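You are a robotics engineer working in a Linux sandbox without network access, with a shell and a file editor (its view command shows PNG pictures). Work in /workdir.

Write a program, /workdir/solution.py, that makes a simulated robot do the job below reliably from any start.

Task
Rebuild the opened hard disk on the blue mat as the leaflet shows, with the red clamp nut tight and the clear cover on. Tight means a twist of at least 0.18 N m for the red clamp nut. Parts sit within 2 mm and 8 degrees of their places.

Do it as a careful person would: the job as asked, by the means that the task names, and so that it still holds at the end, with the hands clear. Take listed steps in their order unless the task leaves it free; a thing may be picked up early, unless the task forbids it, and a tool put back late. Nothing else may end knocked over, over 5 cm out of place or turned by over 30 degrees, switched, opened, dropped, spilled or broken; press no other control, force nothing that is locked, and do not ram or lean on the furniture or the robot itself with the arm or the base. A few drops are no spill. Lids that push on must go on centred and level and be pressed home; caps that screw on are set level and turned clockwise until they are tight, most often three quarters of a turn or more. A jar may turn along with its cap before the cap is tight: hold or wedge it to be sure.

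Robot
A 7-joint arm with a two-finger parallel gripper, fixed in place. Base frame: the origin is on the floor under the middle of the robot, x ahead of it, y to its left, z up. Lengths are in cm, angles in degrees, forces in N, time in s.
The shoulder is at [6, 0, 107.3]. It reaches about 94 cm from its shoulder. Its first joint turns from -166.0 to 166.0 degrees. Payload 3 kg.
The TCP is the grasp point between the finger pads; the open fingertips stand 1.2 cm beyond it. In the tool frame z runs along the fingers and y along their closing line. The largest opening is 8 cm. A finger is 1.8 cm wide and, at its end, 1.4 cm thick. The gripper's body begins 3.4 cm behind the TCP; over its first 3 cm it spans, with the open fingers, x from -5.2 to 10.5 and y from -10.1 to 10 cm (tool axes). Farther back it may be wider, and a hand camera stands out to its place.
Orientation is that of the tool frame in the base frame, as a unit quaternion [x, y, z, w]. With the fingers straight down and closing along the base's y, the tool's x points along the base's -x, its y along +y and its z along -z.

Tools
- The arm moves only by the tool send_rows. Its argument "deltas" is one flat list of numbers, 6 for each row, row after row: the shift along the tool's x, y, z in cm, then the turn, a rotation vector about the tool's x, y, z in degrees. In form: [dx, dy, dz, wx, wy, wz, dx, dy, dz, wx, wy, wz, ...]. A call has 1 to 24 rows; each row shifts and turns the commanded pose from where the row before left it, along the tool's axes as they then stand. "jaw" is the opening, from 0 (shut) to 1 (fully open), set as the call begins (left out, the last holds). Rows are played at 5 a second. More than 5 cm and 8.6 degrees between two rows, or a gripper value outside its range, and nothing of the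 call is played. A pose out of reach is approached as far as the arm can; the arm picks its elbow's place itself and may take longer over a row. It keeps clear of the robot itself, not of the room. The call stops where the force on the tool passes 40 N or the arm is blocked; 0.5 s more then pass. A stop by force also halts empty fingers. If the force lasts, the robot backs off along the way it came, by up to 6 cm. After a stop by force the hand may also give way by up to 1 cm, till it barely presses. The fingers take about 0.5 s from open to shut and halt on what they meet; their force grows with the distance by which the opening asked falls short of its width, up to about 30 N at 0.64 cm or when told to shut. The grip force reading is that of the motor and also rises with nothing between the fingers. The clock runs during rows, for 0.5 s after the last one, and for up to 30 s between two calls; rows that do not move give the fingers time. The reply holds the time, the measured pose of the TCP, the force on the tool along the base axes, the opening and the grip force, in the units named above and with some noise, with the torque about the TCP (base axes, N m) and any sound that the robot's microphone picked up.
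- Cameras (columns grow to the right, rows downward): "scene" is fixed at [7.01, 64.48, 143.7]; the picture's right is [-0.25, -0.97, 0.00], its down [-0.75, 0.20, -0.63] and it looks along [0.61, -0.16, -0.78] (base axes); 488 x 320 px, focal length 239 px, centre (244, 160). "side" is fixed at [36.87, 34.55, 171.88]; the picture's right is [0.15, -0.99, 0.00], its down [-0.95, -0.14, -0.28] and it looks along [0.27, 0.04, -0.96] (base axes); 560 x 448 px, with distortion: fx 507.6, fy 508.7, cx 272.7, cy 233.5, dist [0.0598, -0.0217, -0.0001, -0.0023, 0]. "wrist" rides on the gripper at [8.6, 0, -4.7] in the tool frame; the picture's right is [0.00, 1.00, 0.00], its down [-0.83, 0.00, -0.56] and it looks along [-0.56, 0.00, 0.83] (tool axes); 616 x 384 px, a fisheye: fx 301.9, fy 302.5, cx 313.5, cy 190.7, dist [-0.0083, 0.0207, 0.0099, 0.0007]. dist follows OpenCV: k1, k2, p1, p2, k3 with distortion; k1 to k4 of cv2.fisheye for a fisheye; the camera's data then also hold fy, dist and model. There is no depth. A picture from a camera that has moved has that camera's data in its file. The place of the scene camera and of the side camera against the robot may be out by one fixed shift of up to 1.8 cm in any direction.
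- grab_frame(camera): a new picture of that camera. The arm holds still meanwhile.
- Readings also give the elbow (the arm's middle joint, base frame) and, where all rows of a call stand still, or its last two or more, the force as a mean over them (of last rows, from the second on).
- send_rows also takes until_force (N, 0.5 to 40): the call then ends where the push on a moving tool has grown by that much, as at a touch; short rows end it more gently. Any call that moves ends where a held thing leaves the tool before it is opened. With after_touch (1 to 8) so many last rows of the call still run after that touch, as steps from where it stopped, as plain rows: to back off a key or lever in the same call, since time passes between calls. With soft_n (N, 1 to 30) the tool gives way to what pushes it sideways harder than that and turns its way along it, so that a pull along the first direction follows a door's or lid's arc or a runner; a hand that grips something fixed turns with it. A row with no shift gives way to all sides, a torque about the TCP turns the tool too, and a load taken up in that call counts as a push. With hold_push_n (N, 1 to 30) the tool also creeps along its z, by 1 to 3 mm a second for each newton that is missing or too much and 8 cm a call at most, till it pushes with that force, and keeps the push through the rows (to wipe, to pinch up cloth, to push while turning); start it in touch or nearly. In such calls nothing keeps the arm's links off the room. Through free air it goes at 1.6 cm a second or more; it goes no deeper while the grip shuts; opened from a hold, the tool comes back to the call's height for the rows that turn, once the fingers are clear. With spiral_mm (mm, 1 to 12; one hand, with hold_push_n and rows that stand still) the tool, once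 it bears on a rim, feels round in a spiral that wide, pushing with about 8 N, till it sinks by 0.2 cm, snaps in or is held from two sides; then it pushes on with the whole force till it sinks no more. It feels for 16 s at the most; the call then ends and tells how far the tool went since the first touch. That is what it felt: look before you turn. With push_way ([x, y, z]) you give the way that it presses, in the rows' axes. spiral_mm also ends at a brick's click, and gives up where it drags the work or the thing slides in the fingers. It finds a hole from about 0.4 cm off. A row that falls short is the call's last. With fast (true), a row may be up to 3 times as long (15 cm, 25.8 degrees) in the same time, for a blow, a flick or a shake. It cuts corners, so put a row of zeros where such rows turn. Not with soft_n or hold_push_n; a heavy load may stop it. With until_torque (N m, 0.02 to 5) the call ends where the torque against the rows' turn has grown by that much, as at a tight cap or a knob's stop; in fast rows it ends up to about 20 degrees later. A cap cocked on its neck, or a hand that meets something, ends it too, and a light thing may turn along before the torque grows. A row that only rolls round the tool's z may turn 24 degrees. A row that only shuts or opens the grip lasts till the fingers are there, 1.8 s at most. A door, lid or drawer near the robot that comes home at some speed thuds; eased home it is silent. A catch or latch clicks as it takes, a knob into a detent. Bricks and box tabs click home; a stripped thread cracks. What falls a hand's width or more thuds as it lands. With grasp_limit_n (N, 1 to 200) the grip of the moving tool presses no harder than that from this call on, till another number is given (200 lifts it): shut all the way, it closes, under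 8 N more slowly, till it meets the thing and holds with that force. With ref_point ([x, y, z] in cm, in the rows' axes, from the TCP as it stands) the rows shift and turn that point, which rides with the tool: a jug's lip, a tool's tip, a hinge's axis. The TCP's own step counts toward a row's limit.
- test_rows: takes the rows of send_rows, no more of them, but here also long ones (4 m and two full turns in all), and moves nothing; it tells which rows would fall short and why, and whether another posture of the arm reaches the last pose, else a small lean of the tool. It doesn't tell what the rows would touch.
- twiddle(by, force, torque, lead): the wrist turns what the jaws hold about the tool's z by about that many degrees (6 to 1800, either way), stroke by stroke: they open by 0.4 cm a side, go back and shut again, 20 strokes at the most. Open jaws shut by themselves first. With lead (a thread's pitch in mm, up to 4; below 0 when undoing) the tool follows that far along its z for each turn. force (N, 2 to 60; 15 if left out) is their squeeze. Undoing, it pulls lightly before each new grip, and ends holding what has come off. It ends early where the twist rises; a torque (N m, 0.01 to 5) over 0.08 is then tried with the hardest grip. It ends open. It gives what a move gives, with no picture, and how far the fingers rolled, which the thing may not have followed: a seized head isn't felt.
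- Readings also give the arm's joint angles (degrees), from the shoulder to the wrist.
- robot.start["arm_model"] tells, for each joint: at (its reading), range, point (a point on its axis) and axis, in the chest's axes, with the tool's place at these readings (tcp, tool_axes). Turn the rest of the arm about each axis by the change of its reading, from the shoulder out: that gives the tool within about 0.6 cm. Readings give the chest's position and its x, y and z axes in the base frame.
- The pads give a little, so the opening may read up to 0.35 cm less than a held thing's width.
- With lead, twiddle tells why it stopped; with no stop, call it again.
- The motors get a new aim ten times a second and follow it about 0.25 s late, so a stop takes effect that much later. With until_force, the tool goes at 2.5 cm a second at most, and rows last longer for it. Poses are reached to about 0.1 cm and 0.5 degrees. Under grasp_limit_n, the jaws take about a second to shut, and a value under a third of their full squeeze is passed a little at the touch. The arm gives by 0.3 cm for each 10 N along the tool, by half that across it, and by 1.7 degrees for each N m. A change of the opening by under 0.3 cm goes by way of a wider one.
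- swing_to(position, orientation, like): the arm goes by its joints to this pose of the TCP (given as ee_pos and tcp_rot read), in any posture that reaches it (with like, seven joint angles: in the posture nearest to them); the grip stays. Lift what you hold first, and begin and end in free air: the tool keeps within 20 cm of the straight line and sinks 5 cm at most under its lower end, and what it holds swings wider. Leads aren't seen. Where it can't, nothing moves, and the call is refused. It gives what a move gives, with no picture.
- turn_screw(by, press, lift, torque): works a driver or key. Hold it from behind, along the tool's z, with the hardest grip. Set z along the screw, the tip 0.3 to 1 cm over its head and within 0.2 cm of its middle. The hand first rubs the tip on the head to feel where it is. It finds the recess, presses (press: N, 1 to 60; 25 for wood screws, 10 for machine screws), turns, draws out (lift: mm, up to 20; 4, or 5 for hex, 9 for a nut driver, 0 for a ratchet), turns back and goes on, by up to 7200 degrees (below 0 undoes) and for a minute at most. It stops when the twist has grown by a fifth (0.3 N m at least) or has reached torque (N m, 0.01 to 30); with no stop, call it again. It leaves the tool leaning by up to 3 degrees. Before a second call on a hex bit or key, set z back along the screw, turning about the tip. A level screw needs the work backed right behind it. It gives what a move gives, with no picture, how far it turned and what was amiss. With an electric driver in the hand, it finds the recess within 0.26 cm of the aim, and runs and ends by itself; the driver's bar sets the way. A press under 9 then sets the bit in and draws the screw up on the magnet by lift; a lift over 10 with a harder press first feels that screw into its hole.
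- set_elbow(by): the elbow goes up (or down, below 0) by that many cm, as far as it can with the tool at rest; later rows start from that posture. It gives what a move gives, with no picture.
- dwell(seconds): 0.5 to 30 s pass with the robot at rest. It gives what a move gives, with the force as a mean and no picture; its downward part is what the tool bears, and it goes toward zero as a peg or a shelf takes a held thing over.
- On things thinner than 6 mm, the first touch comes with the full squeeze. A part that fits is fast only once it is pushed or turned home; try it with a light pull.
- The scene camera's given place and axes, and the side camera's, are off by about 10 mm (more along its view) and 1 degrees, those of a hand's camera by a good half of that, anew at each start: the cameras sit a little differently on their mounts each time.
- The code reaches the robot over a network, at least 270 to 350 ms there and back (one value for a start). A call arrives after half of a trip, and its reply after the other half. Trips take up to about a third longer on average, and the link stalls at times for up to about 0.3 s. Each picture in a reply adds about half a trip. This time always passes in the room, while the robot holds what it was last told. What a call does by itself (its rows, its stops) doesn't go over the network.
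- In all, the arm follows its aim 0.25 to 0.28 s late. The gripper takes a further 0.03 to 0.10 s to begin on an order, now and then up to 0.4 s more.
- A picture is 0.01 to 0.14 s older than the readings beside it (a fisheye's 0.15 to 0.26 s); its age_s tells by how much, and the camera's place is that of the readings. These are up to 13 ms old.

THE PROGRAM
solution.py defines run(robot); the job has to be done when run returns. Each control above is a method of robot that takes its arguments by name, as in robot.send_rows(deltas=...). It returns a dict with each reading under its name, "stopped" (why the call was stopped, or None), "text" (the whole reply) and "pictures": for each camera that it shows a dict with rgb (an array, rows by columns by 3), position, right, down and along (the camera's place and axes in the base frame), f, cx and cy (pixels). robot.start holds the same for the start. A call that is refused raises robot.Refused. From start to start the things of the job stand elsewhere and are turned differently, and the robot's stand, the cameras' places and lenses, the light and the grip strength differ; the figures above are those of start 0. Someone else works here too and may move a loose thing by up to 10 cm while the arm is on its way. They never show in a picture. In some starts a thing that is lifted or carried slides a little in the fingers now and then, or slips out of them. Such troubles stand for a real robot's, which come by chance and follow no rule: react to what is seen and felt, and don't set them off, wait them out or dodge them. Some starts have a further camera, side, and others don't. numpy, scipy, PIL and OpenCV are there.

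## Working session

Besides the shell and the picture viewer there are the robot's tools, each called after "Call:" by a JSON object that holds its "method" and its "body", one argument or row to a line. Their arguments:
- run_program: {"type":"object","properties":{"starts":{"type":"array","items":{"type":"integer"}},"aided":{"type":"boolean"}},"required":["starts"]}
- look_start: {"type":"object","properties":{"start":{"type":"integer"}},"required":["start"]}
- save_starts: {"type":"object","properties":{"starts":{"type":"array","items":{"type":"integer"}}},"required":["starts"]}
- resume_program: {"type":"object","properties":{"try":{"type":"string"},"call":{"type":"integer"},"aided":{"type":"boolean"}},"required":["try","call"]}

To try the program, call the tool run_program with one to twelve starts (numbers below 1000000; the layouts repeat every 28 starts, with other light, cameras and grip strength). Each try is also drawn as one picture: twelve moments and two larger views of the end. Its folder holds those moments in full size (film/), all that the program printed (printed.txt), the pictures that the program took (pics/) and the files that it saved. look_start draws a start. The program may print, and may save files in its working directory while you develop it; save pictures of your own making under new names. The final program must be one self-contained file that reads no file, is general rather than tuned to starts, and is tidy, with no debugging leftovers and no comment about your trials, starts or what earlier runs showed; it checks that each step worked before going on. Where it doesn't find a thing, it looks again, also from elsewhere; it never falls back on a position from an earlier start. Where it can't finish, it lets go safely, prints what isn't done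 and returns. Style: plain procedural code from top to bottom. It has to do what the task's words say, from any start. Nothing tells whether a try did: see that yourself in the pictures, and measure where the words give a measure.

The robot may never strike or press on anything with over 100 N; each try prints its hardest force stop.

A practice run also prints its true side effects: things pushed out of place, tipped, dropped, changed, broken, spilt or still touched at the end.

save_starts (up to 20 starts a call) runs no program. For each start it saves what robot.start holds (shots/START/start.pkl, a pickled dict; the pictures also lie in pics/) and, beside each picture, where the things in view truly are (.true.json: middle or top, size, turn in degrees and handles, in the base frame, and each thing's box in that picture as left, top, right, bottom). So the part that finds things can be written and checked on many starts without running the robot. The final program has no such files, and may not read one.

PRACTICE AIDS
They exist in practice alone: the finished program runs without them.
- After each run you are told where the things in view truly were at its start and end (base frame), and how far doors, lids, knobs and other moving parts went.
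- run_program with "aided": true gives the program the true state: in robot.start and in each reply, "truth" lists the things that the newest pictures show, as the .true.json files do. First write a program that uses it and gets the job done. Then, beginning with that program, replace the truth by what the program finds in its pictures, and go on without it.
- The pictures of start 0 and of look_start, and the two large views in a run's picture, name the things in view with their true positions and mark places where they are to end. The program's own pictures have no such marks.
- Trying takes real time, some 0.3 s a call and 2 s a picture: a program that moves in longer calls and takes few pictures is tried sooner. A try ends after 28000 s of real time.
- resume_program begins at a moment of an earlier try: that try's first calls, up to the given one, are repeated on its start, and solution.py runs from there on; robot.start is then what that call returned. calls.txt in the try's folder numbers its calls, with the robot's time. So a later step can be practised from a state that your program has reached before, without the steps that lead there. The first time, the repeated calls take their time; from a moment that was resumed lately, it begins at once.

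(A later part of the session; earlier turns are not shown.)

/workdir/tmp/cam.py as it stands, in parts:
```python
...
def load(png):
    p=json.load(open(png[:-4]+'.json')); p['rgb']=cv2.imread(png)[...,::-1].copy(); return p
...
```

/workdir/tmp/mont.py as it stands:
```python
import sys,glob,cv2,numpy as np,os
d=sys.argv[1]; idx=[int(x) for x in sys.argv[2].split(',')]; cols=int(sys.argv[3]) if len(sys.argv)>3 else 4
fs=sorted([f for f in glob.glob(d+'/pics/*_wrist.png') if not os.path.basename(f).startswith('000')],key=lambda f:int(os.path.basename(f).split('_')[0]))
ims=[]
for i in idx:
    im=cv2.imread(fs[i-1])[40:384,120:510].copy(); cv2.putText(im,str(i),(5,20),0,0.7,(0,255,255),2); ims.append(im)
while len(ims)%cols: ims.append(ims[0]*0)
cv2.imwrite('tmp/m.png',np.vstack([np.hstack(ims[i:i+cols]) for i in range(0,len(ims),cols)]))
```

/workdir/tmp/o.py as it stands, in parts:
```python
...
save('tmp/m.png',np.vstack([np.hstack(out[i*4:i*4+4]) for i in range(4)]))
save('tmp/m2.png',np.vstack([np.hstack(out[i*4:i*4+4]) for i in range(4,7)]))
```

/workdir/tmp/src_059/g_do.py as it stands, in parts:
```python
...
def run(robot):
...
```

Call:
{"method": "run_program", "body": {
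  "starts": [504,516,518,519,521,522,523,525,526,528,530,531],
  "aided": false
}}

```text
start 504: the program ran to its end; ended at 765 s after 377 calls; force stops 0; side effects: none; picture: runs/059_start504/film.png
truly, at the start (base frame, cm): platter middle [46.3, 65.2, 77.3], turned -43.0 degrees; spacer ring middle [59.2, 60.3, 77.2], turned -56.0 degrees; platter middle [39.8, 58.3, 77.3], turned -43.0 degrees; spacer ring middle [54.3, 57.1, 77.2], turned -56.0 degrees; platter middle [33.3, 51.4, 77.3], turned -43.0 degrees; orange head ramp middle [60.1, 34.9, 75.9], turned -79.0 degrees; silver magnet yoke middle [63.5, 24.5, 77.1], turned -47.0 degrees; head stack middle [54.0, 32.2, 75.9], turned -15.0 degrees; blue magnet yoke middle [66.3, 21.4, 76.9], turned -47.0 degrees; white air filter middle [74.1, 40.0, 76.0], turned -91.0 degrees; clear service cover middle [81.5, 32.6, 77.3], turned -129.0 degrees; red clamp nut middle [49.4, 53.8, 77.4], turned -56.0 degrees; purple cache battery middle [23.0, 64.0, 77.3], turned -57.0 degrees; platter board middle [39.8, 58.3, 76.4], turned -43.0 degrees; black fan middle [17.3, 69.6, 78.2], turned -35.0 degrees; orange boot stick middle [30.6, 73.2, 78.2], turned -45.0 degrees
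truly, at the end (base frame, cm): platter middle [59.3, 47.1, 77.8], turned 139.0 degrees; spacer ring middle [59.3, 47.0, 77.6], turned 118.0 degrees; platter middle [59.3, 47.1, 77.3], turned -146.0 degrees; spacer ring middle [59.3, 47.0, 77.0], turned -65.0 degrees; platter middle [59.4, 47.0, 76.8], turned -59.0 degrees; orange head ramp middle [57.4, 43.5, 77.0], turned -17.0 degrees; silver magnet yoke middle [64.0, 41.5, 76.8], turned -17.0 degrees; head stack middle [61.2, 42.3, 77.3], turned -17.0 degrees; blue magnet yoke middle [64.0, 41.4, 77.4], turned -17.0 degrees; white air filter middle [66.5, 44.3, 77.1], turned -45.0 degrees; clear service cover middle [61.2, 44.9, 79.0], turned -45.0 degrees; red clamp nut middle [59.3, 47.0, 78.3], turned -135.0 degrees; ring board middle [54.3, 57.1, 76.2], turned -56.0 degrees; parts board middle [67.4, 20.2, 76.4], turned -47.0 degrees; leaflet middle [85.5, 63.9, 88.3], turned -41.0 degrees; platter board middle [39.8, 58.3, 76.4], turned -43.0 degrees
All parts are fitted, the nut is tight and the cover is on.

start 516: the program ran to its end; ended at 782 s after 381 calls; force stops 0; side effects: none; picture: runs/059_start516/film.png
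truly, at the start (base frame, cm): platter middle [29.8, 69.1, 77.3], turned -46.0 degrees; spacer ring middle [34.2, 61.1, 77.2], turned -45.0 degrees; platter middle [23.0, 62.5, 77.3], turned -46.0 degrees; spacer ring middle [30.1, 56.9, 77.2], turned -45.0 degrees; platter middle [16.2, 55.9, 77.3], turned -46.0 degrees; orange head ramp middle [31.7, 44.2, 75.9], turned -36.0 degrees; silver magnet yoke middle [45.8, 28.5, 77.1], turned -45.0 degrees; head stack middle [41.9, 23.5, 75.9], turned 135.0 degrees; blue magnet yoke middle [48.7, 25.5, 76.9], turned -45.0 degrees; white air filter middle [69.1, 39.9, 76.0], turned -84.0 degrees; clear service cover middle [59.6, 36.7, 77.3], turned 132.0 degrees; red clamp nut middle [25.9, 52.8, 77.4], turned -45.0 degrees; ring board middle [30.1, 56.9, 76.2], turned -45.0 degrees; platter board middle [23.0, 62.5, 76.4], turned -46.0 degrees; purple cache battery middle [5.3, 67.5, 77.3], turned -57.0 degrees; orange boot stick middle [12.9, 76.7, 78.2], turned -45.0 degrees
truly, at the end (base frame, cm): platter middle [41.6, 50.6, 77.8], turned -61.0 degrees; spacer ring middle [41.7, 50.6, 77.6], turned -52.0 degrees; platter middle [41.7, 50.6, 77.3], turned -72.0 degrees; spacer ring middle [41.7, 50.6, 77.0], turned -56.0 degrees; platter middle [41.7, 50.6, 76.8], turned -75.0 degrees; orange head ramp middle [39.8, 47.0, 77.0], turned -17.0 degrees; silver magnet yoke middle [46.3, 45.0, 76.8], turned -17.0 degrees; head stack middle [43.6, 45.8, 77.3], turned -18.0 degrees; blue magnet yoke middle [46.4, 45.0, 77.4], turned -17.0 degrees; white air filter middle [48.8, 47.8, 77.1], turned -45.0 degrees; clear service cover middle [43.5, 48.5, 79.0], turned 135.0 degrees; red clamp nut middle [41.6, 50.6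, 78.3], turned -85.0 degrees; ring board middle [30.1, 56.9, 76.2], turned -45.0 degrees; platter board middle [23.0, 62.5, 76.4], turned -46.0 degrees; parts board middle [49.9, 24.4, 76.4], turned -45.0 degrees; leaflet middle [72.6, 63.0, 88.3], turned -45.0 degrees
All parts are fitted, the nut is tight and the cover is on.

start 518: the program ran to its end; ended at 825 s after 397 calls; force stops 0; side effects: none; picture: runs/059_start518/film.png
truly, at the start (base frame, cm): platter middle [53.5, 64.4, 77.3], turned -48.0 degrees; spacer ring middle [51.6, 46.2, 77.2], turned -14.0 degrees; platter middle [46.4, 58.1, 77.3], turned -48.0 degrees; spacer ring middle [50.1, 40.5, 77.2], turned -14.0 degrees; platter middle [39.4, 51.8, 77.3], turned -48.0 degrees; orange head ramp middle [58.9, 19.5, 75.9], turned 146.0 degrees; silver magnet yoke middle [67.0, 21.4, 77.1], turned -45.0 degrees; head stack middle [68.9, 45.8, 77.1], turned 60.0 degrees; blue magnet yoke middle [69.9, 18.5, 76.9], turned -45.0 degrees; white air filter middle [38.7, 34.3, 76.0], turned -127.0 degrees; clear service cover middle [83.7, 30.1, 77.3], turned 134.0 degrees; red clamp nut middle [48.6, 34.8, 77.4], turned -14.0 degrees; parts board middle [71.1, 17.3, 76.4], turned -45.0 degrees
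truly, at the end (base frame, cm): platter middle [62.9, 43.5, 77.8], turned 133.0 degrees; spacer ring middle [62.9, 43.5, 77.6], turned 127.0 degrees; platter middle [62.9, 43.5, 77.3], turned -61.0 degrees; spacer ring middle [62.9, 43.5, 77.0], turned -21.0 degrees; platter middle [62.9, 43.5, 76.8], turned -56.0 degrees; orange head ramp middle [61.0, 39.9, 77.0], turned -16.0 degrees; silver magnet yoke middle [67.6, 37.9, 76.8], turned -17.0 degrees; head stack middle [64.8, 38.8, 77.3], turned -18.0 degrees; blue magnet yoke middle [67.6, 37.9, 77.4], turned -17.0 degrees; white air filter middle [70.0, 40.7, 77.1], turned 135.0 degrees; clear service cover middle [64.7, 41.4, 79.0], turned 135.0 degrees; red clamp nut middle [62.9, 43.5, 78.3], turned -160.0 degrees; ring board middle [50.1, 40.5, 76.2], turned -14.0 degrees; platter board middle [46.4, 58.1, 76.4], turned -48.0 degrees; parts board middle [71.1, 17.3, 76.4], turned -45.0 degrees; leaflet middle [91.1, 60.3, 88.3], turned -47.0 degrees
All parts are fitted, the nut is tight and the cover is on.

start 519: the program ran to its end; ended at 872 s after 405 calls; force stops 0; side effects: none; picture: runs/059_start519/film.png
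truly, at the start (base frame, cm): platter middle [47.1, 50.2, 77.3], turned -45.0 degrees; spacer ring middle [49.9, 37.7, 77.2], turned -40.0 degrees; platter middle [40.3, 43.6, 77.3], turned -45.0 degrees; spacer ring middle [46.0, 33.2, 77.2], turned -40.0 degrees; platter middle [33.5, 36.9, 77.3], turned -45.0 degrees; orange head ramp middle [52.9, 17.8, 75.9], turned 177.0 degrees; silver magnet yoke middle [62.4, 12.9, 77.1], turned -49.0 degrees; head stack middle [71.3, 22.1, 75.9], turned -134.0 degrees; blue magnet yoke middle [65.2, 9.7, 76.9], turned -49.0 degrees; white air filter middle [67.5, 36.2, 76.0], turned 17.0 degrees; clear service cover middle [83.1, 16.2, 77.3], turned -138.0 degrees; red clamp nut middle [42.2, 28.7, 77.4], turned -40.0 degrees; ring board middle [46.0, 33.2, 76.2], turned -40.0 degrees; platter board middle [40.3, 43.6, 76.4], turned -45.0 degrees; purple cache battery middle [23.0, 49.9, 77.3], turned -57.0 degrees; orange boot stick middle [30.6, 59.0, 78.2], turned -45.0 degrees
truly, at the end (base frame, cm): platter middle [59.3, 32.9, 77.8], turned -58.0 degrees; spacer ring middle [59.3, 32.8, 77.6], turned -69.0 degrees; platter middle [59.4, 32.9, 77.3], turned -50.0 degrees; spacer ring middle [59.3, 32.9, 77.0], turned -52.0 degrees; platter middle [59.3, 32.9, 76.8], turned -50.0 degrees; orange head ramp middle [57.4, 29.3, 77.0], turned -17.0 degrees; silver magnet yoke middle [64.0, 27.3, 76.8], turned -17.0 degrees; head stack middle [61.2, 28.2, 77.3], turned -18.0 degrees; blue magnet yoke middle [64.0, 27.3, 77.4], turned 164.0 degrees; white air filter middle [66.5, 30.2, 77.1], turned -45.0 degrees; clear service cover middle [61.2, 30.8, 79.0], turned -45.0 degrees; red clamp nut middle [59.3, 32.9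, 78.3], turned -89.0 degrees; ring board middle [46.0, 33.2, 76.2], turned -40.0 degrees; parts board middle [66.2, 8.5, 76.4], turned -49.0 degrees; leaflet middle [84.4, 46.8, 88.3], turned -44.0 degrees; platter board middle [40.3, 43.6, 76.4], turned -45.0 degrees
All parts are fitted, the nut is tight and the cover is on.

start 521: the program ran to its end; ended at 745 s after 374 calls; force stops 0; side effects: none; picture: runs/059_start521/film.png
truly, at the start (base frame, cm): platter middle [42.0, 60.5, 77.3], turned -46.0 degrees; spacer ring middle [44.7, 49.2, 77.2], turned -36.0 degrees; platter middle [35.2, 53.9, 77.3], turned -46.0 degrees; spacer ring middle [41.2, 44.5, 77.2], turned -36.0 degrees; platter middle [28.3, 47.3, 77.3], turned -46.0 degrees; orange head ramp middle [65.1, 30.0, 75.9], turned 146.0 degrees; silver magnet yoke middle [57.4, 21.0, 77.1], turned -52.0 degrees; head stack middle [44.8, 22.7, 75.9], turned -153.0 degrees; blue magnet yoke middle [60.0, 17.7, 76.9], turned -52.0 degrees; white air filter middle [62.6, 45.5, 76.0], turned 29.0 degrees; clear service cover middle [79.6, 23.6, 77.3], turned 81.0 degrees; red clamp nut middle [37.7, 39.7, 77.4], turned -36.0 degrees; ring board middle [41.2, 44.5, 76.2], turned -36.0 degrees; platter board middle [35.2, 53.9, 76.4], turned -46.0 degrees; purple cache battery middle [15.9, 56.9, 77.3], turned -57.0 degrees; orange boot stick middle [23.5, 66.1, 78.2], turned -45.0 degrees
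truly, at the end (base frame, cm): platter middle [52.3, 39.9, 77.8], turned -66.0 degrees; spacer ring middle [52.3, 40.0, 77.6], turned -48.0 degrees; platter middle [52.3, 40.0, 77.3], turned -57.0 degrees; spacer ring middle [52.3, 39.9, 77.0], turned -48.0 degrees; platter middle [52.2, 39.9, 76.8], turned -61.0 degrees; orange head ramp middle [50.4, 36.4, 77.0], turned -17.0 degrees; silver magnet yoke middle [56.9, 34.4, 76.8], turned -16.0 degrees; head stack middle [54.2, 35.2, 77.3], turned -18.0 degrees; blue magnet yoke middle [57.0, 34.4, 77.4], turned -17.0 degrees; white air filter middle [59.4, 37.2, 77.1], turned 136.0 degrees; clear service cover middle [54.1, 37.8, 79.0], turned 135.0 degrees; red clamp nut middle [52.3, 40.0, 78.3], turned -79.0 degrees; ring board middle [41.2, 44.5, 76.2], turned -36.0 degrees; parts board middle [61.0, 16.4, 76.4], turned -52.0 degrees; platter board middle [35.2, 53.9, 76.4], turned -46.0 degrees; leaflet middle [68.9, 64.0, 88.3], turned -46.0 degrees
All parts are fitted, the nut is tight and the cover is on.

start 522: the program ran to its end; ended at 950 s after 483 calls; force stops 0; side effects: none; picture: runs/059_start522/film.png
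truly, at the start (base frame, cm): platter middle [47.5, 65.5, 77.3], turned -44.0 degrees; spacer ring middle [55.8, 57.1, 77.2], turned -50.0 degrees; platter middle [41.0, 58.6, 77.3], turned -44.0 degrees; spacer ring middle [51.3, 53.3, 77.2], turned -50.0 degrees; platter middle [34.4, 51.7, 77.3], turned -44.0 degrees; orange head ramp middle [48.6, 28.6, 75.9], turned -139.0 degrees; silver magnet yoke middle [61.9, 25.3, 77.1], turned -55.0 degrees; head stack middle [84.1, 42.6, 75.9], turned 124.0 degrees; blue magnet yoke middle [64.3, 21.8, 76.9], turned -55.0 degrees; white air filter middle [47.9, 35.3, 76.0], turned -123.0 degrees; clear service cover middle [74.5, 33.7, 77.3], turned -150.0 degrees; red clamp nut middle [46.8, 49.5, 77.4], turned -50.0 degrees; parts board middle [65.2, 20.5, 76.4], turned -55.0 degrees
truly, at the end (base frame, cm): platter middle [59.3, 47.0, 77.8], turned 77.0 degrees; spacer ring middle [59.3, 47.0, 77.6], turned 83.0 degrees; platter middle [59.3, 47.0, 77.3], turned -58.0 degrees; spacer ring middle [59.3, 47.1, 77.0], turned -59.0 degrees; platter middle [59.3, 47.0, 76.8], turned -56.0 degrees; orange head ramp middle [57.4, 43.5, 77.0], turned -17.0 degrees; silver magnet yoke middle [64.0, 41.4, 76.8], turned -17.0 degrees; head stack middle [61.3, 42.3, 77.3], turned -18.0 degrees; blue magnet yoke middle [64.0, 41.5, 77.4], turned -17.0 degrees; white air filter middle [66.4, 44.3, 77.1], turned 135.0 degrees; clear service cover middle [61.2, 44.9, 79.0], turned 135.0 degrees; red clamp nut middle [59.3, 47.0, 78.3], turned -97.0 degrees; ring board middle [51.3, 53.3, 76.2], turned -50.0 degrees; parts board middle [65.2, 20.5, 76.4], turned -55.0 degrees; platter board middle [41.0, 58.6, 76.4], turned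 -44.0 degrees; leaflet middle [72.0, 74.5, 88.3], turned -41.0 degrees
All parts are fitted, the nut is tight and the cover is on.

start 523: the program ran to its end; ended at 905 s after 421 calls; force stops 0; side effects: none; picture: runs/059_start523/film.png
truly, at the start (base frame, cm): platter middle [41.5, 53.1, 77.3], turned -47.0 degrees; spacer ring middle [42.7, 41.6, 77.2], turned -45.0 degrees; platter middle [34.6, 46.6, 77.3], turned -47.0 degrees; spacer ring middle [38.5, 37.4, 77.2], turned -45.0 degrees; platter middle [27.7, 40.1, 77.3], turned -47.0 degrees; orange head ramp middle [54.9, 53.6, 75.9], turned 164.0 degrees; silver magnet yoke middle [62.1, 16.3, 77.1], turned -38.0 degrees; head stack middle [54.1, 8.8, 75.9], turned -80.0 degrees; blue magnet yoke middle [65.5, 13.7, 76.9], turned -38.0 degrees; white air filter middle [68.1, 24.4, 76.0], turned 90.0 degrees; clear service cover middle [82.0, 17.9, 77.3], turned 148.0 degrees; red clamp nut middle [34.3, 33.3, 77.4], turned -45.0 degrees; ring board middle [38.5, 37.4, 76.2], turned -45.0 degrees; platter board middle [34.6, 46.6, 76.4], turned -47.0 degrees; purple cache battery middle [19.4, 53.4, 77.3], turned -57.0 degrees; orange boot stick middle [27.1, 62.6, 78.2], turned -45.0 degrees
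truly, at the end (base frame, cm): platter middle [55.8, 36.4, 77.8], turned -58.0 degrees; spacer ring middle [55.8, 36.4, 77.6], turned -85.0 degrees; platter middle [55.8, 36.4, 77.3], turned -58.0 degrees; spacer ring middle [55.8, 36.4, 77.0], turned -57.0 degrees; platter middle [55.8, 36.4, 76.8], turned -58.0 degrees; orange head ramp middle [53.9, 32.9, 77.0], turned -17.0 degrees; silver magnet yoke middle [60.5, 30.9, 76.8], turned -17.0 degrees; head stack middle [57.7, 31.7, 77.3], turned -17.0 degrees; blue magnet yoke middle [60.5, 30.8, 77.4], turned -17.0 degrees; white air filter middle [62.9, 33.7, 77.1], turned 135.0 degrees; clear service cover middle [57.7, 34.3, 79.0], turned -45.0 degrees; red clamp nut middle [55.8, 36.4, 78.3], turned -117.0 degrees; ring board middle [38.5, 37.4, 76.2], turned -45.0 degrees; parts board middle [66.7, 12.8, 76.4], turned -38.0 degrees; leaflet middle [76.4, 58.6, 88.3], turned -43.0 degrees; platter board middle [34.6, 46.6, 76.4], turned -47.0 degrees
All parts are fitted, the nut is tight and the cover is on.

start 525: the program ran to its end; ended at 850 s after 423 calls; force stops 0; side effects: none; picture: runs/059_start525/film.png
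truly, at the start (base frame, cm): platter middle [33.0, 71.9, 77.3], turned -48.0 degrees; spacer ring middle [34.5, 61.4, 77.2], turned -42.0 degrees; platter middle [26.0, 65.4, 77.3], turned -48.0 degrees; spacer ring middle [30.6, 57.0, 77.2], turned -42.0 degrees; platter middle [19.0, 59.0, 77.3], turned -48.0 degrees; orange head ramp middle [43.8, 64.4, 75.9], turned 152.0 degrees; silver magnet yoke middle [51.7, 37.0, 77.1], turned -34.0 degrees; head stack middle [58.2, 51.2, 75.9], turned 108.0 degrees; blue magnet yoke middle [55.2, 34.6, 76.9], turned -34.0 degrees; white air filter middle [38.7, 67.1, 76.0], turned -29.0 degrees; clear service cover middle [33.6, 39.1, 77.3], turned 144.0 degrees; red clamp nut middle [26.6, 52.6, 77.4], turned -42.0 degrees; parts board middle [56.5, 33.7, 76.4], turned -34.0 degrees; ring board middle [30.6, 57.0, 76.2], turned -42.0 degrees; brass chip shield middle [68.7, 11.2, 76.9], turned -45.0 degrees; green bridge board middle [72.3, 14.7, 77.0], turned -45.0 degrees
truly, at the end (base frame, cm): platter middle [41.7, 50.5, 77.8], turned -63.0 degrees; spacer ring middle [41.7, 50.5, 77.6], turned -49.0 degrees; platter middle [41.7, 50.5, 77.3], turned -71.0 degrees; spacer ring middle [41.6, 50.6, 77.0], turned -51.0 degrees; platter middle [41.7, 50.5, 76.8], turned -77.0 degrees; orange head ramp middle [39.8, 47.0, 77.0], turned -17.0 degrees; silver magnet yoke middle [46.3, 45.0, 76.8], turned -17.0 degrees; head stack middle [43.6, 45.9, 77.3], turned -17.0 degrees; blue magnet yoke middle [46.3, 45.0, 77.4], turned -17.0 degrees; white air filter middle [48.8, 47.8, 77.1], turned -45.0 degrees; clear service cover middle [43.5, 48.4, 79.0], turned 135.0 degrees; red clamp nut middle [41.6, 50.6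, 78.3], turned -70.0 degrees; ring board middle [30.6, 57.0, 76.2], turned -42.0 degrees; parts board middle [56.5, 33.7, 76.4], turned -34.0 degrees; platter board middle [26.0, 65.4, 76.4], turned -48.0 degrees; leaflet middle [64.8, 72.9, 88.3], turned -47.0 degrees
All parts are fitted, the nut is tight and the cover is on.

start 526: the program ran to its end; ended at 796 s after 369 calls; force stops 0; side effects: none; picture: runs/059_start526/film.png
truly, at the start (base frame, cm): platter middle [44.6, 70.0, 77.3], turned -46.0 degrees; spacer ring middle [45.5, 53.6, 77.2], turned -61.0 degrees; platter middle [37.8, 63.4, 77.3], turned -46.0 degrees; spacer ring middle [40.4, 50.7, 77.2], turned -61.0 degrees; platter middle [31.0, 56.8, 77.3], turned -46.0 degrees; orange head ramp middle [54.9, 64.9, 75.9], turned -119.0 degrees; silver magnet yoke middle [59.4, 27.5, 77.1], turned -47.0 degrees; head stack middle [61.3, 13.5, 75.9], turned 118.0 degrees; blue magnet yoke middle [62.3, 24.4, 76.9], turned -47.0 degrees; white air filter middle [48.8, 40.2, 76.0], turned 98.0 degrees; clear service cover middle [77.0, 32.4, 77.3], turned -136.0 degrees; red clamp nut middle [35.3, 47.8, 77.4], turned -61.0 degrees; purple cache battery middle [19.4, 67.5, 77.3], turned -57.0 degrees; black fan middle [13.8, 73.2, 78.2], turned -35.0 degrees
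truly, at the end (base frame, cm): platter middle [55.8, 50.6, 77.8], turned -52.0 degrees; spacer ring middle [55.8, 50.6, 77.6], turned -69.0 degrees; platter middle [55.8, 50.5, 77.3], turned -62.0 degrees; spacer ring middle [55.8, 50.5, 77.0], turned -72.0 degrees; platter middle [55.8, 50.6, 76.8], turned -65.0 degrees; orange head ramp middle [53.9, 47.0, 77.0], turned -17.0 degrees; silver magnet yoke middle [60.5, 45.0, 76.8], turned -17.0 degrees; head stack middle [57.7, 45.9, 77.3], turned -17.0 degrees; blue magnet yoke middle [60.5, 45.0, 77.4], turned -17.0 degrees; white air filter middle [62.9, 47.8, 77.1], turned 136.0 degrees; clear service cover middle [57.6, 48.4, 79.0], turned 135.0 degrees; red clamp nut middle [55.8, 50.6, 78.3], turned -151.0 degrees; ring board middle [40.4, 50.7, 76.2], turned -61.0 degrees; platter board middle [37.8, 63.4, 76.4], turned -46.0 degrees; leaflet middle [80.8, 68.9, 88.3], turned -38.0 degrees; parts board middle [63.3, 23.2, 76.4], turned -47.0 degrees
All parts are fitted, the nut is tight and the cover is on.

start 528: the program ran to its end; ended at 950 s after 467 calls; force stops 0; side effects: none; picture: runs/059_start528/film.png
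truly, at the start (base frame, cm): platter middle [48.8, 54.4, 77.3], turned -42.0 degrees; spacer ring middle [50.6, 40.9, 77.2], turned -40.0 degrees; platter middle [42.4, 47.4, 77.3], turned -42.0 degrees; spacer ring middle [46.8, 36.4, 77.2], turned -40.0 degrees; platter middle [36.0, 40.4, 77.3], turned -42.0 degrees; orange head ramp middle [57.6, 6.8, 75.9], turned 69.0 degrees; silver magnet yoke middle [65.2, 12.1, 77.1], turned -48.0 degrees; head stack middle [59.2, 16.6, 75.9], turned -92.0 degrees; blue magnet yoke middle [68.0, 9.0, 76.9], turned -48.0 degrees; white air filter middle [72.3, 19.5, 76.0], turned -91.0 degrees; clear service cover middle [89.7, 25.7, 77.3], turned 54.0 degrees; red clamp nut middle [43.0, 31.9, 77.4], turned -40.0 degrees; purple cache battery middle [23.0, 49.9, 77.3], turned -57.0 degrees; black fan middle [17.3, 55.5, 78.2], turned -35.0 degrees; orange boot stick middle [30.6, 59.0, 78.2], turned -45.0 degrees; thumb nut middle [5.3, 65.4, 76.2], turned -45.0 degrees
truly, at the end (base frame, cm): platter middle [59.4, 32.9, 77.8], turned -61.0 degrees; spacer ring middle [59.3, 32.9, 77.6], turned -52.0 degrees; platter middle [59.3, 32.9, 77.3], turned -46.0 degrees; spacer ring middle [59.3, 32.9, 77.0], turned -52.0 degrees; platter middle [59.3, 32.9, 76.8], turned -53.0 degrees; orange head ramp middle [57.4, 29.3, 77.0], turned -16.0 degrees; silver magnet yoke middle [64.0, 27.3, 76.8], turned -17.0 degrees; head stack middle [61.2, 28.2, 77.3], turned -17.0 degrees; blue magnet yoke middle [64.0, 27.3, 77.4], turned 163.0 degrees; white air filter middle [66.4, 30.1, 77.1], turned -45.0 degrees; clear service cover middle [61.2, 30.8, 79.0], turned -45.0 degrees; red clamp nut middle [59.3, 32.9, 78.3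], turned -71.0 degrees; ring board middle [46.8, 36.4, 76.2], turned -40.0 degrees; parts board middle [69.0, 7.8, 76.4], turned -48.0 degrees; platter board middle [42.4, 47.4, 76.4], turned -42.0 degrees; leaflet middle [78.4, 57.2, 88.3], turned -52.0 degrees
All parts are fitted, the nut is tight and the cover is on.

start 530: the program ran to its end; ended at 859 s after 414 calls; force stops 0; side effects: none; picture: runs/059_start530/film.png
truly, at the start (base frame, cm): platter middle [54.1, 50.6, 77.3], turned -46.0 degrees; spacer ring middle [56.8, 38.0, 77.2], turned -41.0 degrees; platter middle [47.3, 44.0, 77.3], turned -46.0 degrees; spacer ring middle [52.9, 33.6, 77.2], turned -41.0 degrees; platter middle [40.5, 37.4, 77.3], turned -46.0 degrees; orange head ramp middle [70.9, 19.2, 75.9], turned -45.0 degrees; silver magnet yoke middle [69.6, 10.3, 77.1], turned -47.0 degrees; head stack middle [60.8, 11.6, 75.9], turned 45.0 degrees; blue magnet yoke middle [72.5, 7.2, 76.9], turned -47.0 degrees; white air filter middle [77.7, 34.5, 76.0], turned 6.0 degrees; clear service cover middle [86.8, 22.3, 77.3], turned 144.0 degrees; red clamp nut middle [49.0, 29.2, 77.4], turned -41.0 degrees; parts board middle [73.6, 6.1, 76.4], turned -47.0 degrees
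truly, at the end (base frame, cm): platter middle [66.4, 32.9, 77.8], turned -12.0 degrees; spacer ring middle [66.4, 32.9, 77.6], turned -34.0 degrees; platter middle [66.4, 32.9, 77.3], turned -48.0 degrees; spacer ring middle [66.4, 32.9, 77.0], turned -48.0 degrees; platter middle [66.4, 32.9, 76.8], turned -48.0 degrees; orange head ramp middle [64.5, 29.3, 77.0], turned -18.0 degrees; silver magnet yoke middle [71.1, 27.3, 76.8], turned -17.0 degrees; head stack middle [68.3, 28.2, 77.3], turned -17.0 degrees; blue magnet yoke middle [71.1, 27.3, 77.4], turned 163.0 degrees; white air filter middle [73.5, 30.2, 77.1], turned -46.0 degrees; clear service cover middle [68.3, 30.8, 79.0], turned 135.0 degrees; red clamp nut middle [66.4, 32.9, 78.3], turned -116.0 degrees; ring board middle [52.9, 33.6, 76.2], turned -41.0 degrees; platter board middle [47.3, 44.0, 76.4], turned -46.0 degrees; parts board middle [73.6, 6.1, 76.4], turned -47.0 degrees; leaflet middle [89.7, 54.9, 88.3], turned -47.0 degrees
All parts are fitted, the nut is tight and the cover is on.

start 531: the program ran to its end; ended at 784 s after 386 calls; force stops 0; side effects: none; picture: runs/059_start531/film.png
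truly, at the start (base frame, cm): platter middle [51.6, 64.4, 77.3], turned -45.0 degrees; spacer ring middle [54.2, 54.0, 77.2], turned -47.0 degrees; platter middle [44.8, 57.7, 77.3], turned -45.0 degrees; spacer ring middle [49.9, 50.0, 77.2], turned -47.0 degrees; platter middle [38.1, 51.0, 77.3], turned -45.0 degrees; orange head ramp middle [51.0, 25.5, 75.9], turned -41.0 degrees; silver magnet yoke middle [58.3, 31.5, 77.1], turned -41.0 degrees; head stack middle [84.9, 13.5, 75.9], turned 149.0 degrees; blue magnet yoke middle [61.5, 28.7, 76.9], turned -41.0 degrees; white air filter middle [60.5, 19.3, 76.0], turned -25.0 degrees; clear service cover middle [82.6, 31.1, 77.3], turned 70.0 degrees; red clamp nut middle [45.6, 46.0, 77.4], turned -47.0 degrees; purple cache battery middle [26.5, 60.5, 77.3], turned -57.0 degrees; black fan middle [20.9, 66.1, 78.2], turned -35.0 degrees; orange boot stick middle [34.2, 69.6, 78.2], turned -45.0 degrees; platter board middle [44.8, 57.7, 76.4], turned -45.0 degrees
truly, at the end (base frame, cm): platter middle [62.9, 43.5, 77.8], turned -167.0 degrees; spacer ring middle [62.8, 43.5, 77.6], turned -157.0 degrees; platter middle [62.8, 43.5, 77.3], turned -52.0 degrees; spacer ring middle [62.9, 43.5, 77.0], turned -59.0 degrees; platter middle [62.9, 43.5, 76.8], turned -53.0 degrees; orange head ramp middle [60.9, 40.0, 77.0], turned -17.0 degrees; silver magnet yoke middle [67.6, 37.9, 76.8], turned -17.0 degrees; head stack middle [64.8, 38.8, 77.3], turned -18.0 degrees; blue magnet yoke middle [67.6, 37.9, 77.4], turned -17.0 degrees; white air filter middle [70.0, 40.7, 77.1], turned -44.0 degrees; clear service cover middle [64.7, 41.4, 79.0], turned 135.0 degrees; red clamp nut middle [62.9, 43.5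, 78.3], turned -146.0 degrees; parts board middle [62.7, 27.7, 76.4], turned -41.0 degrees; ring board middle [49.9, 50.0, 76.2], turned -47.0 degrees; platter board middle [44.8, 57.7, 76.4], turned -45.0 degrees; leaflet middle [87.2, 63.5, 88.3], turned -43.0 degrees
All parts are fitted, the nut is tight and the cover is on.
```

```bash
cd /workdir; md5sum solution.py tmp/final_059.py; ls runs/059_start522 runs/059_start522/film; head -c 1200 runs/059_start522/calls.txt; echo; for d in runs/059_*; do echo "== $d"; grep -i "twiddle" $d/calls.txt | cut -c1-260; grep -i -c "thud\|sound\|crack" $d/calls.txt; done
```

```text
4ea85bf6672e202be914c2d80d5346b8  solution.py
4ea85bf6672e202be914c2d80d5346b8  tmp/final_059.py
runs/059_start522:
calls.txt
film
film.png
pics
printed.txt
solution.py

runs/059_start522/film:
00_0s.png
01_27s.png
02_95s.png
03_126s.png
04_160s.png
05_199s.png
06_281s.png
07_352s.png
08_484s.png
09_601s.png
10_824s.png
11_950s.png
1 4.0 s send_rows
2 4.2 s grab_frame
3 6.8 s send_rows
4 7.1 s grab_frame
5 9.9 s send_rows
6 10.2 s grab_frame
7 12.8 s send_rows
8 13.1 s grab_frame
9 15.5 s send_rows
10 15.8 s grab_frame
11 18.6 s send_rows
12 18.9 s grab_frame
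13 23.2 s send_rows
14 23.5 s grab_frame
15 26.9 s send_rows
16 27.2 s grab_frame
17 33.0 s send_rows
18 33.3 s grab_frame
19 36.7 s send_rows
20 37.0 s grab_frame
21 39.3 s send_rows
22 39.6 s grab_frame
23 41.6 s send_rows
24 41.9 s grab_frame
25 45.5 s send_rows
26 45.8 s grab_frame
27 48.8 s send_rows
28 49.0 s grab_frame
29 81.8 s send_rows
30 82.1 s grab_frame
31 85.5 s send_rows
32 85.8 s grab_frame
33 88.7 s send_rows
34 89.0 s grab_frame
35 95.5 s send_rows
36 96.9 s send_rows
37 97.2 s grab_frame
38 98.9 s send_rows
39 100.0 s send_rows
40 101.8 s send_rows
41 102.1 s grab_frame
42 104.0 s send_rows
43 109.1 s send_rows
44 109.4 s grab_frame
45 111.2 s send_rows
46 112.2 s send_rows
47 113.2 s send_rows
48 114.2 s send_rows
49 116.6 s send_rows
50 118.4 s send_rows
51 120.0 s send_rows
52 121.8 s send_rows
53 122.1 s grab_frame
54 125.5 s send_rows
55 125.8 s grab_frame
56 128.6 s send_rows
57 128.9 s grab_frame
58 132.2 s send_rows
59 132.5 s 
== runs/059_start504
243 500.1 s twiddle
244 527.1 s twiddle
0
== runs/059_start516
234 481.8 s twiddle
235 513.1 s twiddle
0
== runs/059_start518
255 524.0 s twiddle
256 568.8 s twiddle
0
== runs/059_start519
263 550.4 s twiddle
264 610.1 s twiddle
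265 621.4 s twiddle
0
== runs/059_start521
227 453.2 s twiddle
228 488.0 s twiddle
0
== runs/059_start522
230 484.3 s twiddle
231 510.4 s twiddle
0
== runs/059_start523
275 601.0 s twiddle
276 635.3 s twiddle
0
== runs/059_start525
256 522.7 s twiddle
257 557.2 s twiddle
0
== runs/059_start526
223 501.2 s twiddle
224 528.8 s twiddle
0
== runs/059_start528
223 481.4 s twiddle
224 513.2 s twiddle
0
== runs/059_start530
224 485.2 s twiddle
225 515.4 s twiddle
0
== runs/059_start531
221 463.2 s twiddle
222 491.4 s twiddle
0
```

View /workdir/runs/059_start522/film.png

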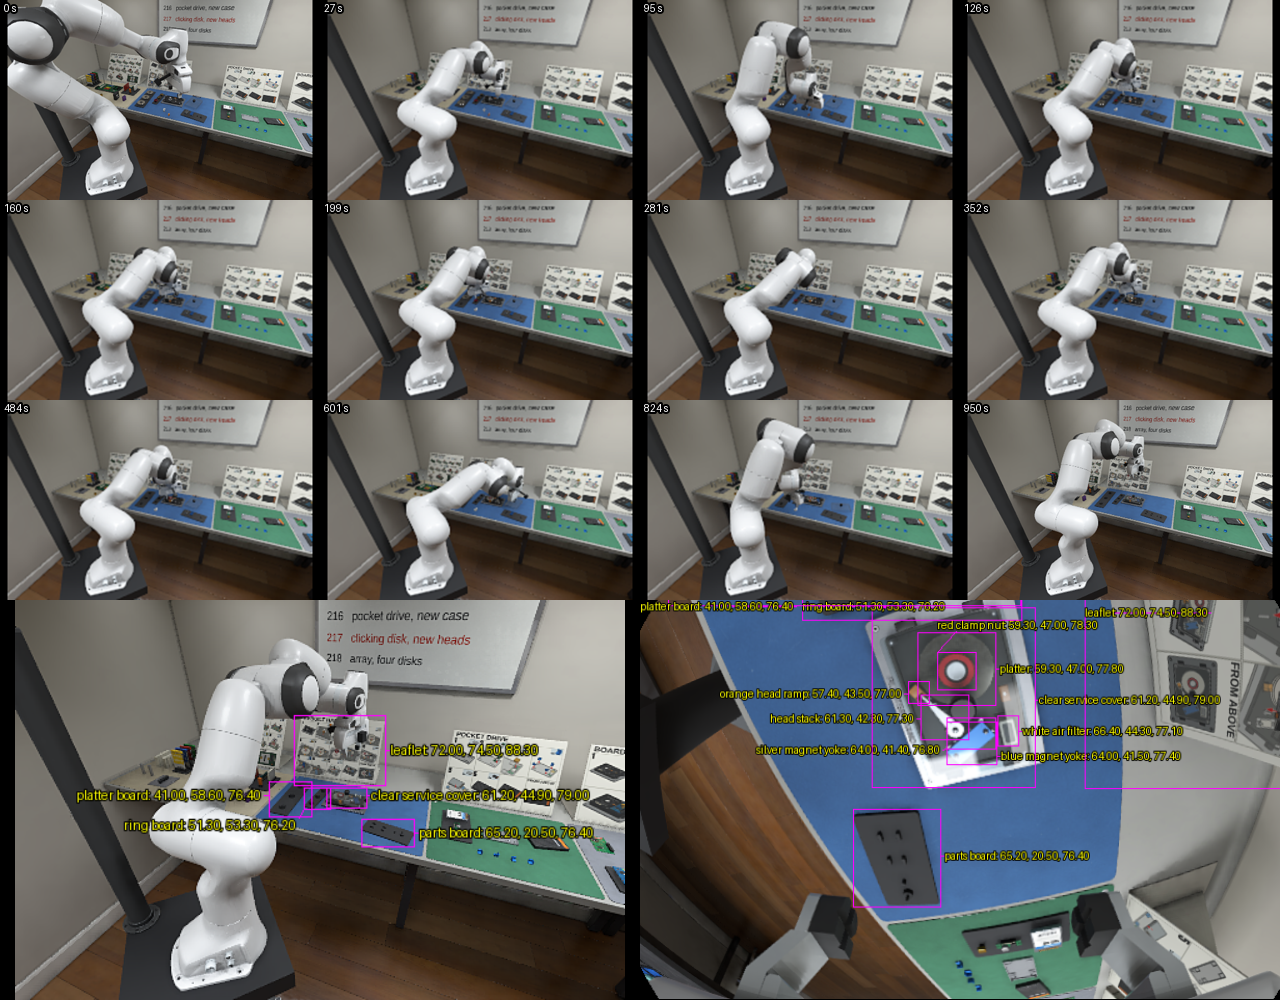

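```bash
cd /workdir; cat > tmp/t100.py <<'EOF'
import json,glob,os,numpy as np
A=np.array([[0,1,0],[-0.83,0,-0.56],[-0.56,0,0.83]]).T
for d in sorted(glob.glob('runs/059_*')):
    fs=sorted([f for f in glob.glob(d+'/pics/*_wrist.json') if not os.path.basename(f).startswith('000')],key=lambda f:int(os.path.basename(f).split('_')[0]))
    T=[]
    for f in fs:
        j=json.load(open(f)); ax=np.array([j['right'],j['down'],j['along']]).T; R=ax@np.linalg.inv(A)
        T.append(np.array(j['position'])-R@[8.6,0,-4.7])
    T=np.array(T); out=[]; last=0
    for i in range(1,len(T)-1):
        if np.linalg.norm((T[i]-T[i-1])[:2])<0.6 and T[i-1,2]-T[i,2]>1:
            out.append('%d(+%d):(%.0f,%.0f,%.1f)>(%.0f,%.0f,%.1f)'%(i+1,i-last,*T[i],*T[i+1])); last=i
    print(d[-3:],len(T),len(out),' '.join(out))
EOF
python3 tmp/t100.py
```

```text
504 119 13 19(+18):(60,35,77.4)>(57,43,80.1) 25(+6):(57,44,78.5)>(57,43,80.0) 33(+8):(33,51,78.1)>(59,47,80.7) 41(+8):(54,57,78.1)>(59,47,81.1) 49(+8):(40,58,78.1)>(59,47,80.7) 57(+8):(59,60,78.2)>(59,47,81.2) 65(+8):(46,65,78.1)>(59,47,80.9) 73(+8):(49,54,78.2)>(59,47,81.2) 83(+10):(63,25,77.7)>(64,42,80.5) 91(+8):(55,32,76.9)>(62,42,81.3) 99(+8):(66,21,77.8)>(64,41,80.6) 107(+8):(74,40,77.4)>(66,44,80.0) 115(+8):(81,33,79.3)>(61,45,83.1)
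516 113 12 19(+18):(32,44,77.2)>(40,47,79.9) 27(+8):(16,56,78.2)>(42,51,80.9) 35(+8):(30,57,78.2)>(41,50,81.3) 43(+8):(23,63,78.1)>(41,51,81.0) 51(+8):(34,61,78.1)>(42,51,81.2) 59(+8):(30,69,78.1)>(41,51,81.0) 67(+8):(26,53,78.3)>(42,51,81.3) 77(+10):(46,29,77.8)>(46,45,80.4) 85(+8):(41,24,77.2)>(44,46,81.5) 93(+8):(49,26,77.9)>(46,45,80.9) 101(+8):(69,40,77.4)>(49,48,80.3) 109(+8):(60,37,79.4)>(43,49,83.3)
518 122 13 19(+18):(69,46,77.8)>(57,28,78.1) 28(+9):(59,19,77.1)>(61,40,79.8) 36(+8):(39,52,78.2)>(63,44,81.0) 44(+8):(50,41,78.1)>(63,44,80.9) 52(+8):(47,58,78.2)>(63,44,80.9) 60(+8):(52,46,78.1)>(63,43,81.0) 68(+8):(54,64,78.1)>(63,43,80.9) 76(+8):(49,35,78.2)>(63,43,81.2) 86(+10):(67,21,77.7)>(68,38,80.4) 94(+8):(57,28,77.0)>(66,38,81.3) 102(+8):(70,18,77.9)>(68,38,80.7) 110(+8):(39,34,77.4)>(70,41,80.2) 118(+8):(84,30,79.3)>(65,41,83.3)
519 119 14 19(+18):(53,18,77.3)>(57,30,79.9) 25(+6):(57,29,78.5)>(57,29,80.0) 33(+8):(34,37,78.2)>(59,33,81.0) 41(+8):(46,33,78.1)>(59,33,81.1) 49(+8):(40,44,78.2)>(59,33,81.0) 57(+8):(50,38,78.2)>(59,33,81.0) 65(+8):(47,50,78.2)>(59,33,81.0) 73(+8):(42,29,78.3)>(59,33,81.1) 83(+10):(62,13,77.8)>(64,27,80.4) 91(+8):(71,22,77.1)>(62,28,81.3) 99(+8):(65,10,77.9)>(64,27,80.7) 107(+8):(68,36,77.5)>(66,30,80.4) 114(+7):(83,16,81.9)>(83,16,79.4) 115(+1):(83,16,79.4)>(61,31,83.3)
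521 113 12 19(+18):(65,30,77.1)>(50,36,79.8) 27(+8):(28,47,78.0)>(52,40,80.8) 35(+8):(41,45,78.1)>(52,40,81.2) 43(+8):(35,54,78.1)>(52,40,81.0) 51(+8):(45,49,78.0)>(52,40,80.9) 59(+8):(42,61,78.1)>(52,40,80.9) 67(+8):(38,40,78.0)>(52,40,81.0) 77(+10):(57,21,77.6)>(57,35,80.6) 85(+8):(44,22,76.9)>(55,35,81.2) 93(+8):(60,18,77.7)>(57,35,80.6) 101(+8):(62,45,77.1)>(60,37,79.9) 109(+8):(80,24,79.2)>(54,38,83.3)
522 149 15 19(+18):(49,29,77.1)>(57,43,79.6) 27(+8):(34,52,78.1)>(59,47,80.9) 35(+8):(51,53,78.1)>(59,47,81.0) 43(+8):(41,58,78.1)>(59,47,80.9) 51(+8):(56,57,78.2)>(59,47,81.0) 59(+8):(48,65,78.1)>(59,47,80.7) 67(+8):(47,49,78.2)>(59,47,81.2) 77(+10):(62,25,77.6)>(64,41,80.2) 88(+11):(74,34,79.3)>(76,26,80.5) 97(+9):(84,42,76.7)>(54,32,78.0) 103(+6):(55,32,76.9)>(62,42,81.3) 111(+8):(64,22,78.0)>(64,41,80.8) 131(+20):(42,38,77.3)>(66,44,80.1) 139(+8):(76,26,79.3)>(61,45,83.0) 145(+6):(61,45,81.0)>(61,45,83.1)
523 135 13 35(+34):(55,54,76.8)>(48,23,78.1) 41(+6):(48,23,77.2)>(54,33,79.8) 49(+8):(28,40,78.2)>(56,36,80.9) 57(+8):(38,38,78.1)>(56,36,81.1) 65(+8):(35,47,78.0)>(56,37,80.9) 73(+8):(43,42,78.1)>(56,36,81.2) 81(+8):(41,53,78.0)>(56,37,80.9) 89(+8):(34,33,78.2)>(56,36,81.3) 99(+10):(62,17,77.6)>(60,31,80.4) 107(+8):(54,8,76.8)>(59,31,81.2) 115(+8):(65,14,77.7)>(60,31,80.5) 123(+8):(68,24,77.4)>(63,34,80.5) 131(+8):(82,18,79.2)>(58,34,83.0)
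525 125 14 19(+18):(44,64,76.9)>(45,26,78.1) 25(+6):(45,26,77.2)>(40,47,79.8) 33(+8):(19,59,78.2)>(42,51,81.2) 41(+8):(30,57,78.1)>(41,51,81.0) 49(+8):(26,65,78.2)>(42,51,80.8) 57(+8):(34,61,78.2)>(42,51,81.1) 65(+8):(33,72,78.2)>(42,51,81.1) 73(+8):(27,53,78.3)>(42,51,81.2) 83(+10):(52,37,77.7)>(46,45,80.6) 91(+8):(58,51,76.7)>(46,26,78.1) 97(+6):(45,26,77.1)>(44,46,81.4) 105(+8):(55,35,77.8)>(46,45,80.5) 113(+8):(39,67,77.4)>(49,48,80.4) 121(+8):(34,39,79.3)>(43,49,83.2)
526 113 12 19(+18):(55,65,77.3)>(54,47,80.0) 27(+8):(31,57,78.2)>(56,51,81.0) 35(+8):(40,51,78.1)>(56,51,81.3) 43(+8):(38,63,78.2)>(56,51,81.0) 51(+8):(46,54,78.2)>(56,51,81.2) 59(+8):(45,70,78.2)>(56,50,81.0) 67(+8):(35,48,78.3)>(56,51,81.3) 77(+10):(59,28,77.7)>(60,45,80.6) 85(+8):(61,14,77.0)>(59,46,81.3) 93(+8):(62,24,77.8)>(61,45,80.5) 101(+8):(49,40,77.5)>(63,48,80.3) 109(+8):(77,32,79.5)>(58,48,83.4)
528 135 14 19(+18):(58,7,77.2)>(58,29,79.7) 27(+8):(36,40,78.2)>(59,33,81.2) 35(+8):(47,36,78.2)>(59,33,81.2) 43(+8):(42,47,78.2)>(59,33,80.9) 51(+8):(51,41,78.2)>(59,33,81.2) 59(+8):(49,54,78.3)>(60,33,80.9) 67(+8):(43,32,78.2)>(60,33,81.3) 77(+10):(65,12,77.8)>(64,27,80.4) 101(+24):(53,18,77.0)>(62,28,81.5) 109(+8):(68,9,77.8)>(64,27,80.5) 117(+8):(72,20,77.5)>(67,30,80.2) 125(+8):(89,25,79.3)>(61,31,83.3) 130(+5):(62,30,84.0)>(61,30,81.3) 131(+1):(61,30,81.3)>(61,31,83.1)
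530 135 13 19(+18):(71,19,77.3)>(64,29,79.8) 27(+8):(41,38,78.1)>(66,33,81.1) 35(+8):(53,34,78.1)>(66,33,81.1) 43(+8):(47,44,78.1)>(67,33,81.0) 51(+8):(57,38,78.1)>(67,33,81.0) 59(+8):(54,51,78.1)>(67,33,80.9) 67(+8):(49,29,78.2)>(67,33,81.2) 77(+10):(70,11,77.9)>(71,27,80.6) 85(+8):(62,12,77.0)>(69,28,81.3) 93(+8):(73,7,77.8)>(71,27,80.5) 117(+24):(76,41,77.0)>(61,18,78.0) 123(+6):(62,17,77.5)>(74,30,80.2) 131(+8):(87,22,79.2)>(68,31,83.2)
531 118 13 19(+18):(51,26,77.1)>(61,40,79.8) 27(+8):(38,51,78.1)>(63,44,80.8) 35(+8):(50,50,78.1)>(63,43,81.1) 43(+8):(45,58,78.2)>(63,44,80.9) 51(+8):(54,54,78.1)>(63,44,81.0) 59(+8):(52,64,78.1)>(63,43,80.9) 67(+8):(46,46,78.2)>(63,43,81.1) 77(+10):(58,32,77.6)>(67,38,80.4) 85(+8):(84,14,76.9)>(86,13,83.4) 90(+5):(84,14,76.9)>(66,39,81.1) 98(+8):(62,29,77.7)>(68,38,80.4) 106(+8):(60,19,77.4)>(70,41,80.0) 114(+8):(82,31,79.3)>(65,41,83.3)
```

```bash
cd /workdir; python3 - <<'EOF'
import subprocess,cv2,numpy as np
rows=[]
for s,idx in ((504,'19,20,21,22'),(519,'19,20,21,22'),(522,'139,140,141,142'),(528,'125,126,127,128'),(531,'84,85,86,87')):
    subprocess.run(['python3','tmp/mont.py',f'runs/059_start{s}',idx]); im=cv2.imread('tmp/m.png'); cv2.putText(im,f'start {s}',(70,20),0,0.7,(0,255,255),2); rows.append(im)
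cv2.imwrite('tmp/m2.png',np.vstack(rows))
EOF
```

```text
(no output)
```

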